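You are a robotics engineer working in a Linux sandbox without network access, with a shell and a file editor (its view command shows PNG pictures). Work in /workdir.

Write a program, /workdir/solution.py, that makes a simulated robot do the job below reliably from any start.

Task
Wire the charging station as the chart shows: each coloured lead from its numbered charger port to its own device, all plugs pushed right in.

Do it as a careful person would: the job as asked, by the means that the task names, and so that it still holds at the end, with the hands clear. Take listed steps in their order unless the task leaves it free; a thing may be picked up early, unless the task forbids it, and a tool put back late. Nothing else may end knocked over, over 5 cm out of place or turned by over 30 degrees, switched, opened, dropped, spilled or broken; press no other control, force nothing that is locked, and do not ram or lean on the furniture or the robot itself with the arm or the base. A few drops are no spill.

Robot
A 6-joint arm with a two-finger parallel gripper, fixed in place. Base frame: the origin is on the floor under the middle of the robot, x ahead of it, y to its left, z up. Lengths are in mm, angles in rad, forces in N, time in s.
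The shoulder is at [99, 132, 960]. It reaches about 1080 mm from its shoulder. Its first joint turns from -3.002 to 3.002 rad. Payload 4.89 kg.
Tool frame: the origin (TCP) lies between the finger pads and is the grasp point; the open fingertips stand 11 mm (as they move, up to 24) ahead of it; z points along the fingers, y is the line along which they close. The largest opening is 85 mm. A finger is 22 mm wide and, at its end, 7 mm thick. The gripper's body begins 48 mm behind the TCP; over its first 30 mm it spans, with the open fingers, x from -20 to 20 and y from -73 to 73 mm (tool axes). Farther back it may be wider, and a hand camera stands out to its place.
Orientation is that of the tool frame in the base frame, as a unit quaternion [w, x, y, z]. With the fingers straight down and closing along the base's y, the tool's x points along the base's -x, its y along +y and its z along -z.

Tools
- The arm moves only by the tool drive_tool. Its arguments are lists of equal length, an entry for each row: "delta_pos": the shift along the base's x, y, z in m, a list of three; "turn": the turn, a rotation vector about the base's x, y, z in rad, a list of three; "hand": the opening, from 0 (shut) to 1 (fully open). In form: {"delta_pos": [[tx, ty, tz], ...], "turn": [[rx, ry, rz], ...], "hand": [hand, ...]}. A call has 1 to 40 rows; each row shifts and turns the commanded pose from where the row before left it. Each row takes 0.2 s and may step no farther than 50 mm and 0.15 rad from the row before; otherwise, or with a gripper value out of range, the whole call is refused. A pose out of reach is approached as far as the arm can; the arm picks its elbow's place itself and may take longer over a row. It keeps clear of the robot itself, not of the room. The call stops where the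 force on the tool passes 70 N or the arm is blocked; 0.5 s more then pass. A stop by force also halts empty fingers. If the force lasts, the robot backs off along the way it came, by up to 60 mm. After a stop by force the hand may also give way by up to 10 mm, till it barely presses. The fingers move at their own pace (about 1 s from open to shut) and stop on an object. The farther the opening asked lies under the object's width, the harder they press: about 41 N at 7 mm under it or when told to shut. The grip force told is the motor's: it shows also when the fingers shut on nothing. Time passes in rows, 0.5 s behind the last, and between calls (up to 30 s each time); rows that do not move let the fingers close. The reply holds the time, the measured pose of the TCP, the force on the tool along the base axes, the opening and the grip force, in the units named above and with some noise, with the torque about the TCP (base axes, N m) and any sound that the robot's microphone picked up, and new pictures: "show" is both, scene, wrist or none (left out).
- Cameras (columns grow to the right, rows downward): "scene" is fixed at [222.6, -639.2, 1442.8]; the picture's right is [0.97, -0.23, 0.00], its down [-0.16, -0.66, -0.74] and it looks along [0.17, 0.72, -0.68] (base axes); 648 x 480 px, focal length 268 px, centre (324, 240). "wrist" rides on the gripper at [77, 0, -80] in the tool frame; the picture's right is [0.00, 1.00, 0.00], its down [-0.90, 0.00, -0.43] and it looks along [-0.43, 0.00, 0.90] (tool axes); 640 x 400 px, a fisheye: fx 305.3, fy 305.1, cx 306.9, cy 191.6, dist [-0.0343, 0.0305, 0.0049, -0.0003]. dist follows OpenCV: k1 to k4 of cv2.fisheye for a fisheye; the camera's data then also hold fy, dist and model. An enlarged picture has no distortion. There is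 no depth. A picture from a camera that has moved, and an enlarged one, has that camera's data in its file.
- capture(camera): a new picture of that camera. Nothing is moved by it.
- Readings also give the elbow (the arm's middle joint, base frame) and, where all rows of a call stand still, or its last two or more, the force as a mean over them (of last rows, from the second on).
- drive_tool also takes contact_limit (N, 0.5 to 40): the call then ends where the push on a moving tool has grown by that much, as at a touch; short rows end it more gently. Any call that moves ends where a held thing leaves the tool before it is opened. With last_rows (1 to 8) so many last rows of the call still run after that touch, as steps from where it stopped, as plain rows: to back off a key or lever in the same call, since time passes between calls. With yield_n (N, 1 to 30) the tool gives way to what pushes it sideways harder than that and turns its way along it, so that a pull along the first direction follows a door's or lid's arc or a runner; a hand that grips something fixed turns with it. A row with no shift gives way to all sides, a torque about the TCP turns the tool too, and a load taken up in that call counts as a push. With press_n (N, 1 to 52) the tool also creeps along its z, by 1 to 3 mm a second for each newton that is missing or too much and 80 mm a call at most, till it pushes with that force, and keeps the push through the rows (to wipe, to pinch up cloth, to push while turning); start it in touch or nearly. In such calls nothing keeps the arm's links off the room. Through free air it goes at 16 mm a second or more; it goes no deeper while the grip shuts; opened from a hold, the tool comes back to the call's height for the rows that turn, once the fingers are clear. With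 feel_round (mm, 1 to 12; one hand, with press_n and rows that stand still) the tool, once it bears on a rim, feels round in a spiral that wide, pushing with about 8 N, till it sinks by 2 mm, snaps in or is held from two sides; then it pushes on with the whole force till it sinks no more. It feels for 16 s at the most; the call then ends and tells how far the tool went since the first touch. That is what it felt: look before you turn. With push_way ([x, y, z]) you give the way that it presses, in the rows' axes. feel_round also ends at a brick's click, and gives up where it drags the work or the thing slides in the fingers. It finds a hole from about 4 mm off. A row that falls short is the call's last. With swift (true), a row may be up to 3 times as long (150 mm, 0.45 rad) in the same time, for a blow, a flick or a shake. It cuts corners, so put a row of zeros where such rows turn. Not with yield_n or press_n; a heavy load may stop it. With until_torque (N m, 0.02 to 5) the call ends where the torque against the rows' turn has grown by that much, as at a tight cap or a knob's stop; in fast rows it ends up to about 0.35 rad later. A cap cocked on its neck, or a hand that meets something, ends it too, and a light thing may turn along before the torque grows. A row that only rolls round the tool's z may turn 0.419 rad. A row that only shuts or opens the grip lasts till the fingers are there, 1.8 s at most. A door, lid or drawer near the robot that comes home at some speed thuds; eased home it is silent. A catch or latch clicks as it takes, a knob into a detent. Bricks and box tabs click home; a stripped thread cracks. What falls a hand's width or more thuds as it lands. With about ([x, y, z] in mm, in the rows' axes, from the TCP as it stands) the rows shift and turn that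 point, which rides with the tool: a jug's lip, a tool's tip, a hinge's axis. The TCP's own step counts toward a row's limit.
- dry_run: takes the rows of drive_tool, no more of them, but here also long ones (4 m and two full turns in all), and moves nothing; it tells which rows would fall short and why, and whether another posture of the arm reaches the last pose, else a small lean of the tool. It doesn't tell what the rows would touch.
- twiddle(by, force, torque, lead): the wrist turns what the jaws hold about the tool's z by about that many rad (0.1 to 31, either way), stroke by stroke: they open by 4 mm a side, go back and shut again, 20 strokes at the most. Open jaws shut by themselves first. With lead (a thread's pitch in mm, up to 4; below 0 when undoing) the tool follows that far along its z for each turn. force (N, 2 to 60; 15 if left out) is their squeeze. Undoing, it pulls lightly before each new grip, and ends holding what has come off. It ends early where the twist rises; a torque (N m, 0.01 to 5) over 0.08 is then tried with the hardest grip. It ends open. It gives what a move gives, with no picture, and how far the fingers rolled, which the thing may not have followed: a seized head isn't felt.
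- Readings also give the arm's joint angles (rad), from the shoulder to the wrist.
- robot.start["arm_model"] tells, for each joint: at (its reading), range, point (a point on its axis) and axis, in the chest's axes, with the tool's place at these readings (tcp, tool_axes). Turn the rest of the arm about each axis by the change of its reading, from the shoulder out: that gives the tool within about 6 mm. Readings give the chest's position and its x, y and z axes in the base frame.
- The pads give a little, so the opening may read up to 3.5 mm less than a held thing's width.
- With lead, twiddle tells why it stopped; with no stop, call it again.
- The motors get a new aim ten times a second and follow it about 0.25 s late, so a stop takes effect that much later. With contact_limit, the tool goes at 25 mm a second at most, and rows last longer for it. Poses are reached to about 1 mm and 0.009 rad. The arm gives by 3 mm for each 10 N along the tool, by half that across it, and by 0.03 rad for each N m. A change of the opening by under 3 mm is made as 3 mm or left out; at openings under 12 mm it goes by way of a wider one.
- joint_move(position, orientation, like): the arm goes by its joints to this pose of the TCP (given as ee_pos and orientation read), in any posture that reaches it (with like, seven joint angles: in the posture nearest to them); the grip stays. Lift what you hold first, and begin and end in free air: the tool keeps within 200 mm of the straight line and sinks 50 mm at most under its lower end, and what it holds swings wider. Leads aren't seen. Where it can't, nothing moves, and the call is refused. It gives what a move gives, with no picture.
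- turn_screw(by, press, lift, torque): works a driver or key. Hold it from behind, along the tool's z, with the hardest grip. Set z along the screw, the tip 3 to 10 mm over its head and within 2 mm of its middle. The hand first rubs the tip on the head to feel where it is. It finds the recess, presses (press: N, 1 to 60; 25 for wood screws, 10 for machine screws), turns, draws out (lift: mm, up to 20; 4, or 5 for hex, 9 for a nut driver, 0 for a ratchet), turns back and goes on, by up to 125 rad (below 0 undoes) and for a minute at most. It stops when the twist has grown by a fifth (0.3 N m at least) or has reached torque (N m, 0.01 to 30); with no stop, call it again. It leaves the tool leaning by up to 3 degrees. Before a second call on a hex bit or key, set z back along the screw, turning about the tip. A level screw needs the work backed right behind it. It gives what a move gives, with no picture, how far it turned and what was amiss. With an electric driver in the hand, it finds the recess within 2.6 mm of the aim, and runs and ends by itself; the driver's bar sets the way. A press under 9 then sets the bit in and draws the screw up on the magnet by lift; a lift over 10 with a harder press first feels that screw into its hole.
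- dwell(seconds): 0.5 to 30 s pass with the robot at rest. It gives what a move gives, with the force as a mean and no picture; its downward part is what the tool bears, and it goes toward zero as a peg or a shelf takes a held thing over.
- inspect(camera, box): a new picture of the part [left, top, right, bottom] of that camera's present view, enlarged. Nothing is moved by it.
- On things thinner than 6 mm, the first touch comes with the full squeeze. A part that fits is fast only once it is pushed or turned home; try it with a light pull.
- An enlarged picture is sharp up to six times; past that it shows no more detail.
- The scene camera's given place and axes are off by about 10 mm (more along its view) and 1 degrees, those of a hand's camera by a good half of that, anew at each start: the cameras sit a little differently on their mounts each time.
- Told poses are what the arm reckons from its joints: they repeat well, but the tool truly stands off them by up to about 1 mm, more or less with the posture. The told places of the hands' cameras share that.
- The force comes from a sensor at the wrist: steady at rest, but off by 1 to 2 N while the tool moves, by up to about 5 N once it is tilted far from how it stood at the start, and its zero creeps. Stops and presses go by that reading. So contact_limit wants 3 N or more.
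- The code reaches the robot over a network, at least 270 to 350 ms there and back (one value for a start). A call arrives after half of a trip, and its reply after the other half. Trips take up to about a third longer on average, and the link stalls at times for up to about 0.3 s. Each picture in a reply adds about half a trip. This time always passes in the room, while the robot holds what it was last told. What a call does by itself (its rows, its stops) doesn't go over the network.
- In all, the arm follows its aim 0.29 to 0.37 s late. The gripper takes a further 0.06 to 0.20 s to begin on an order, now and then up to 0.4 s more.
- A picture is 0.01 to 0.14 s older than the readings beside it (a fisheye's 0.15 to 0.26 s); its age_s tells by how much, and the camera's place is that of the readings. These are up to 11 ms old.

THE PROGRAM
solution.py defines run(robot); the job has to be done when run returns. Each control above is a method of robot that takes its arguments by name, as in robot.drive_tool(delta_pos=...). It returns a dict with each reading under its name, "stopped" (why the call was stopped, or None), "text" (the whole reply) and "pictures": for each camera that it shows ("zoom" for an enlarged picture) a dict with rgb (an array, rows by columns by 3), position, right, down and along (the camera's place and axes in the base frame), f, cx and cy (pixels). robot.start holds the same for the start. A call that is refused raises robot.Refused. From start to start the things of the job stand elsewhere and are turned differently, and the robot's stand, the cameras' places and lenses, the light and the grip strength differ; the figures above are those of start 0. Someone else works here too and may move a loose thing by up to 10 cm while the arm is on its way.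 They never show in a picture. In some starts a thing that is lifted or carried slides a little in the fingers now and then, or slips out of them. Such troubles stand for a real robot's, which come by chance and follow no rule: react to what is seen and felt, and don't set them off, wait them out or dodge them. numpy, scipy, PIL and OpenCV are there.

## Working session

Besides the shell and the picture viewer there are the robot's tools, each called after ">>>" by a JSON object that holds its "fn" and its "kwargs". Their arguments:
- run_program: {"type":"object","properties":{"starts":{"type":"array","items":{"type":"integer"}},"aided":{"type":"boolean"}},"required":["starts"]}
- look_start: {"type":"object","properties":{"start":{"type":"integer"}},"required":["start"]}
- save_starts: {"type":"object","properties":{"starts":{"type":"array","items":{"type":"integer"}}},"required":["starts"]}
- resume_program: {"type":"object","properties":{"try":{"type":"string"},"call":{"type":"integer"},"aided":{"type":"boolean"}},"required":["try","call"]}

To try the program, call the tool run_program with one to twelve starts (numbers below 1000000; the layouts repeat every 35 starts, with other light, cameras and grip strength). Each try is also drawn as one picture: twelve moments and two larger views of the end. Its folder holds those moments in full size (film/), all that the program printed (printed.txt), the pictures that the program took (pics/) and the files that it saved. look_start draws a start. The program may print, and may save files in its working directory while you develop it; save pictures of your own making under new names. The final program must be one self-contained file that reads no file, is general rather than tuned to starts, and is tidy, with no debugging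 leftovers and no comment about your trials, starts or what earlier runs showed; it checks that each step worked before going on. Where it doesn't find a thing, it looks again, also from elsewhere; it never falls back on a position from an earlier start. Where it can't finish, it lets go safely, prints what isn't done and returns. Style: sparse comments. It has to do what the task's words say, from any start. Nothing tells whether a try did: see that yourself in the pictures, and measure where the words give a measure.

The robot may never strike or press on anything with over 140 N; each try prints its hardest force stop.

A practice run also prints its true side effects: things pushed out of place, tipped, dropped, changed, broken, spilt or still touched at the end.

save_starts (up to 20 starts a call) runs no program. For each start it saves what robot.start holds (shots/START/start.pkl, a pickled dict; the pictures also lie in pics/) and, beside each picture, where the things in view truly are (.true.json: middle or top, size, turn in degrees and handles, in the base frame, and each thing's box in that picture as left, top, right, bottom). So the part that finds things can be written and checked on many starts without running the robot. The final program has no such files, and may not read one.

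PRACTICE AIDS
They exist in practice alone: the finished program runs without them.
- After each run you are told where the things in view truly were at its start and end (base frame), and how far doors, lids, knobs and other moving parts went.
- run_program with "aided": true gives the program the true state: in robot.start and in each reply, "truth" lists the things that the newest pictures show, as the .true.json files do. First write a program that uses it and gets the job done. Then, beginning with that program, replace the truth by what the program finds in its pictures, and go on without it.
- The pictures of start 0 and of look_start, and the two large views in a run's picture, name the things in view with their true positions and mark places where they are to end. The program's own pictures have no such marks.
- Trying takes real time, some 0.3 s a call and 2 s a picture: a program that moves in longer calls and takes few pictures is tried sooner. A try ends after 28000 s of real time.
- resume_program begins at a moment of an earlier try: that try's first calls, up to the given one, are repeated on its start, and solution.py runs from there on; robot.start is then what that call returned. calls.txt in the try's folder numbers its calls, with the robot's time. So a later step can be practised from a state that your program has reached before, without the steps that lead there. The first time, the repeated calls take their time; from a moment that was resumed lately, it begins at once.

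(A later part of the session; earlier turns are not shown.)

View /workdir/v/a.png

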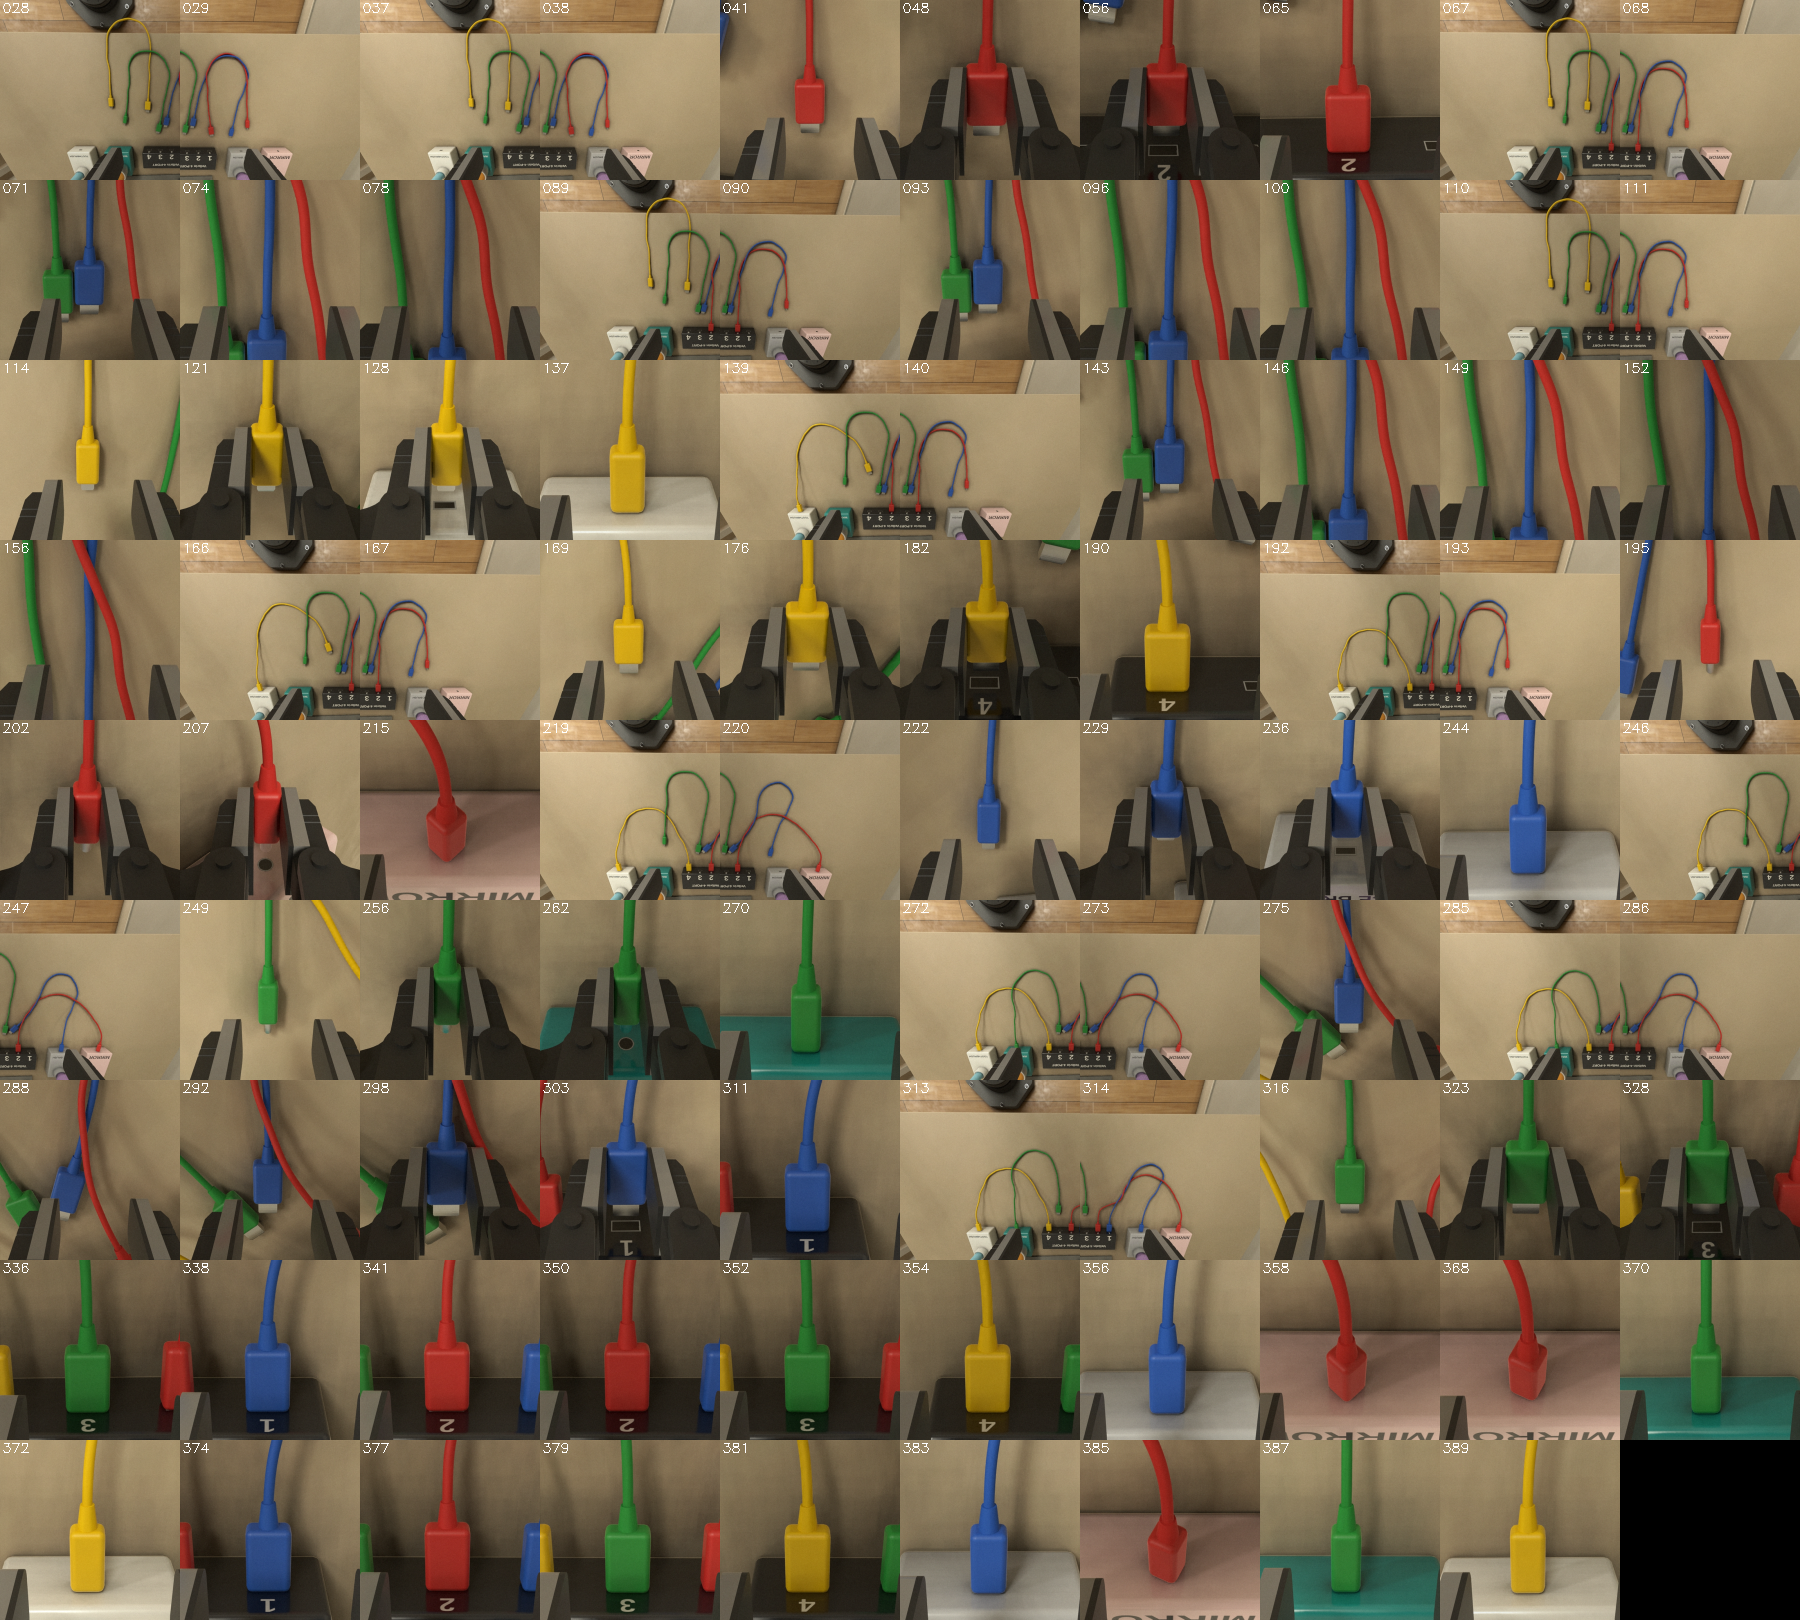

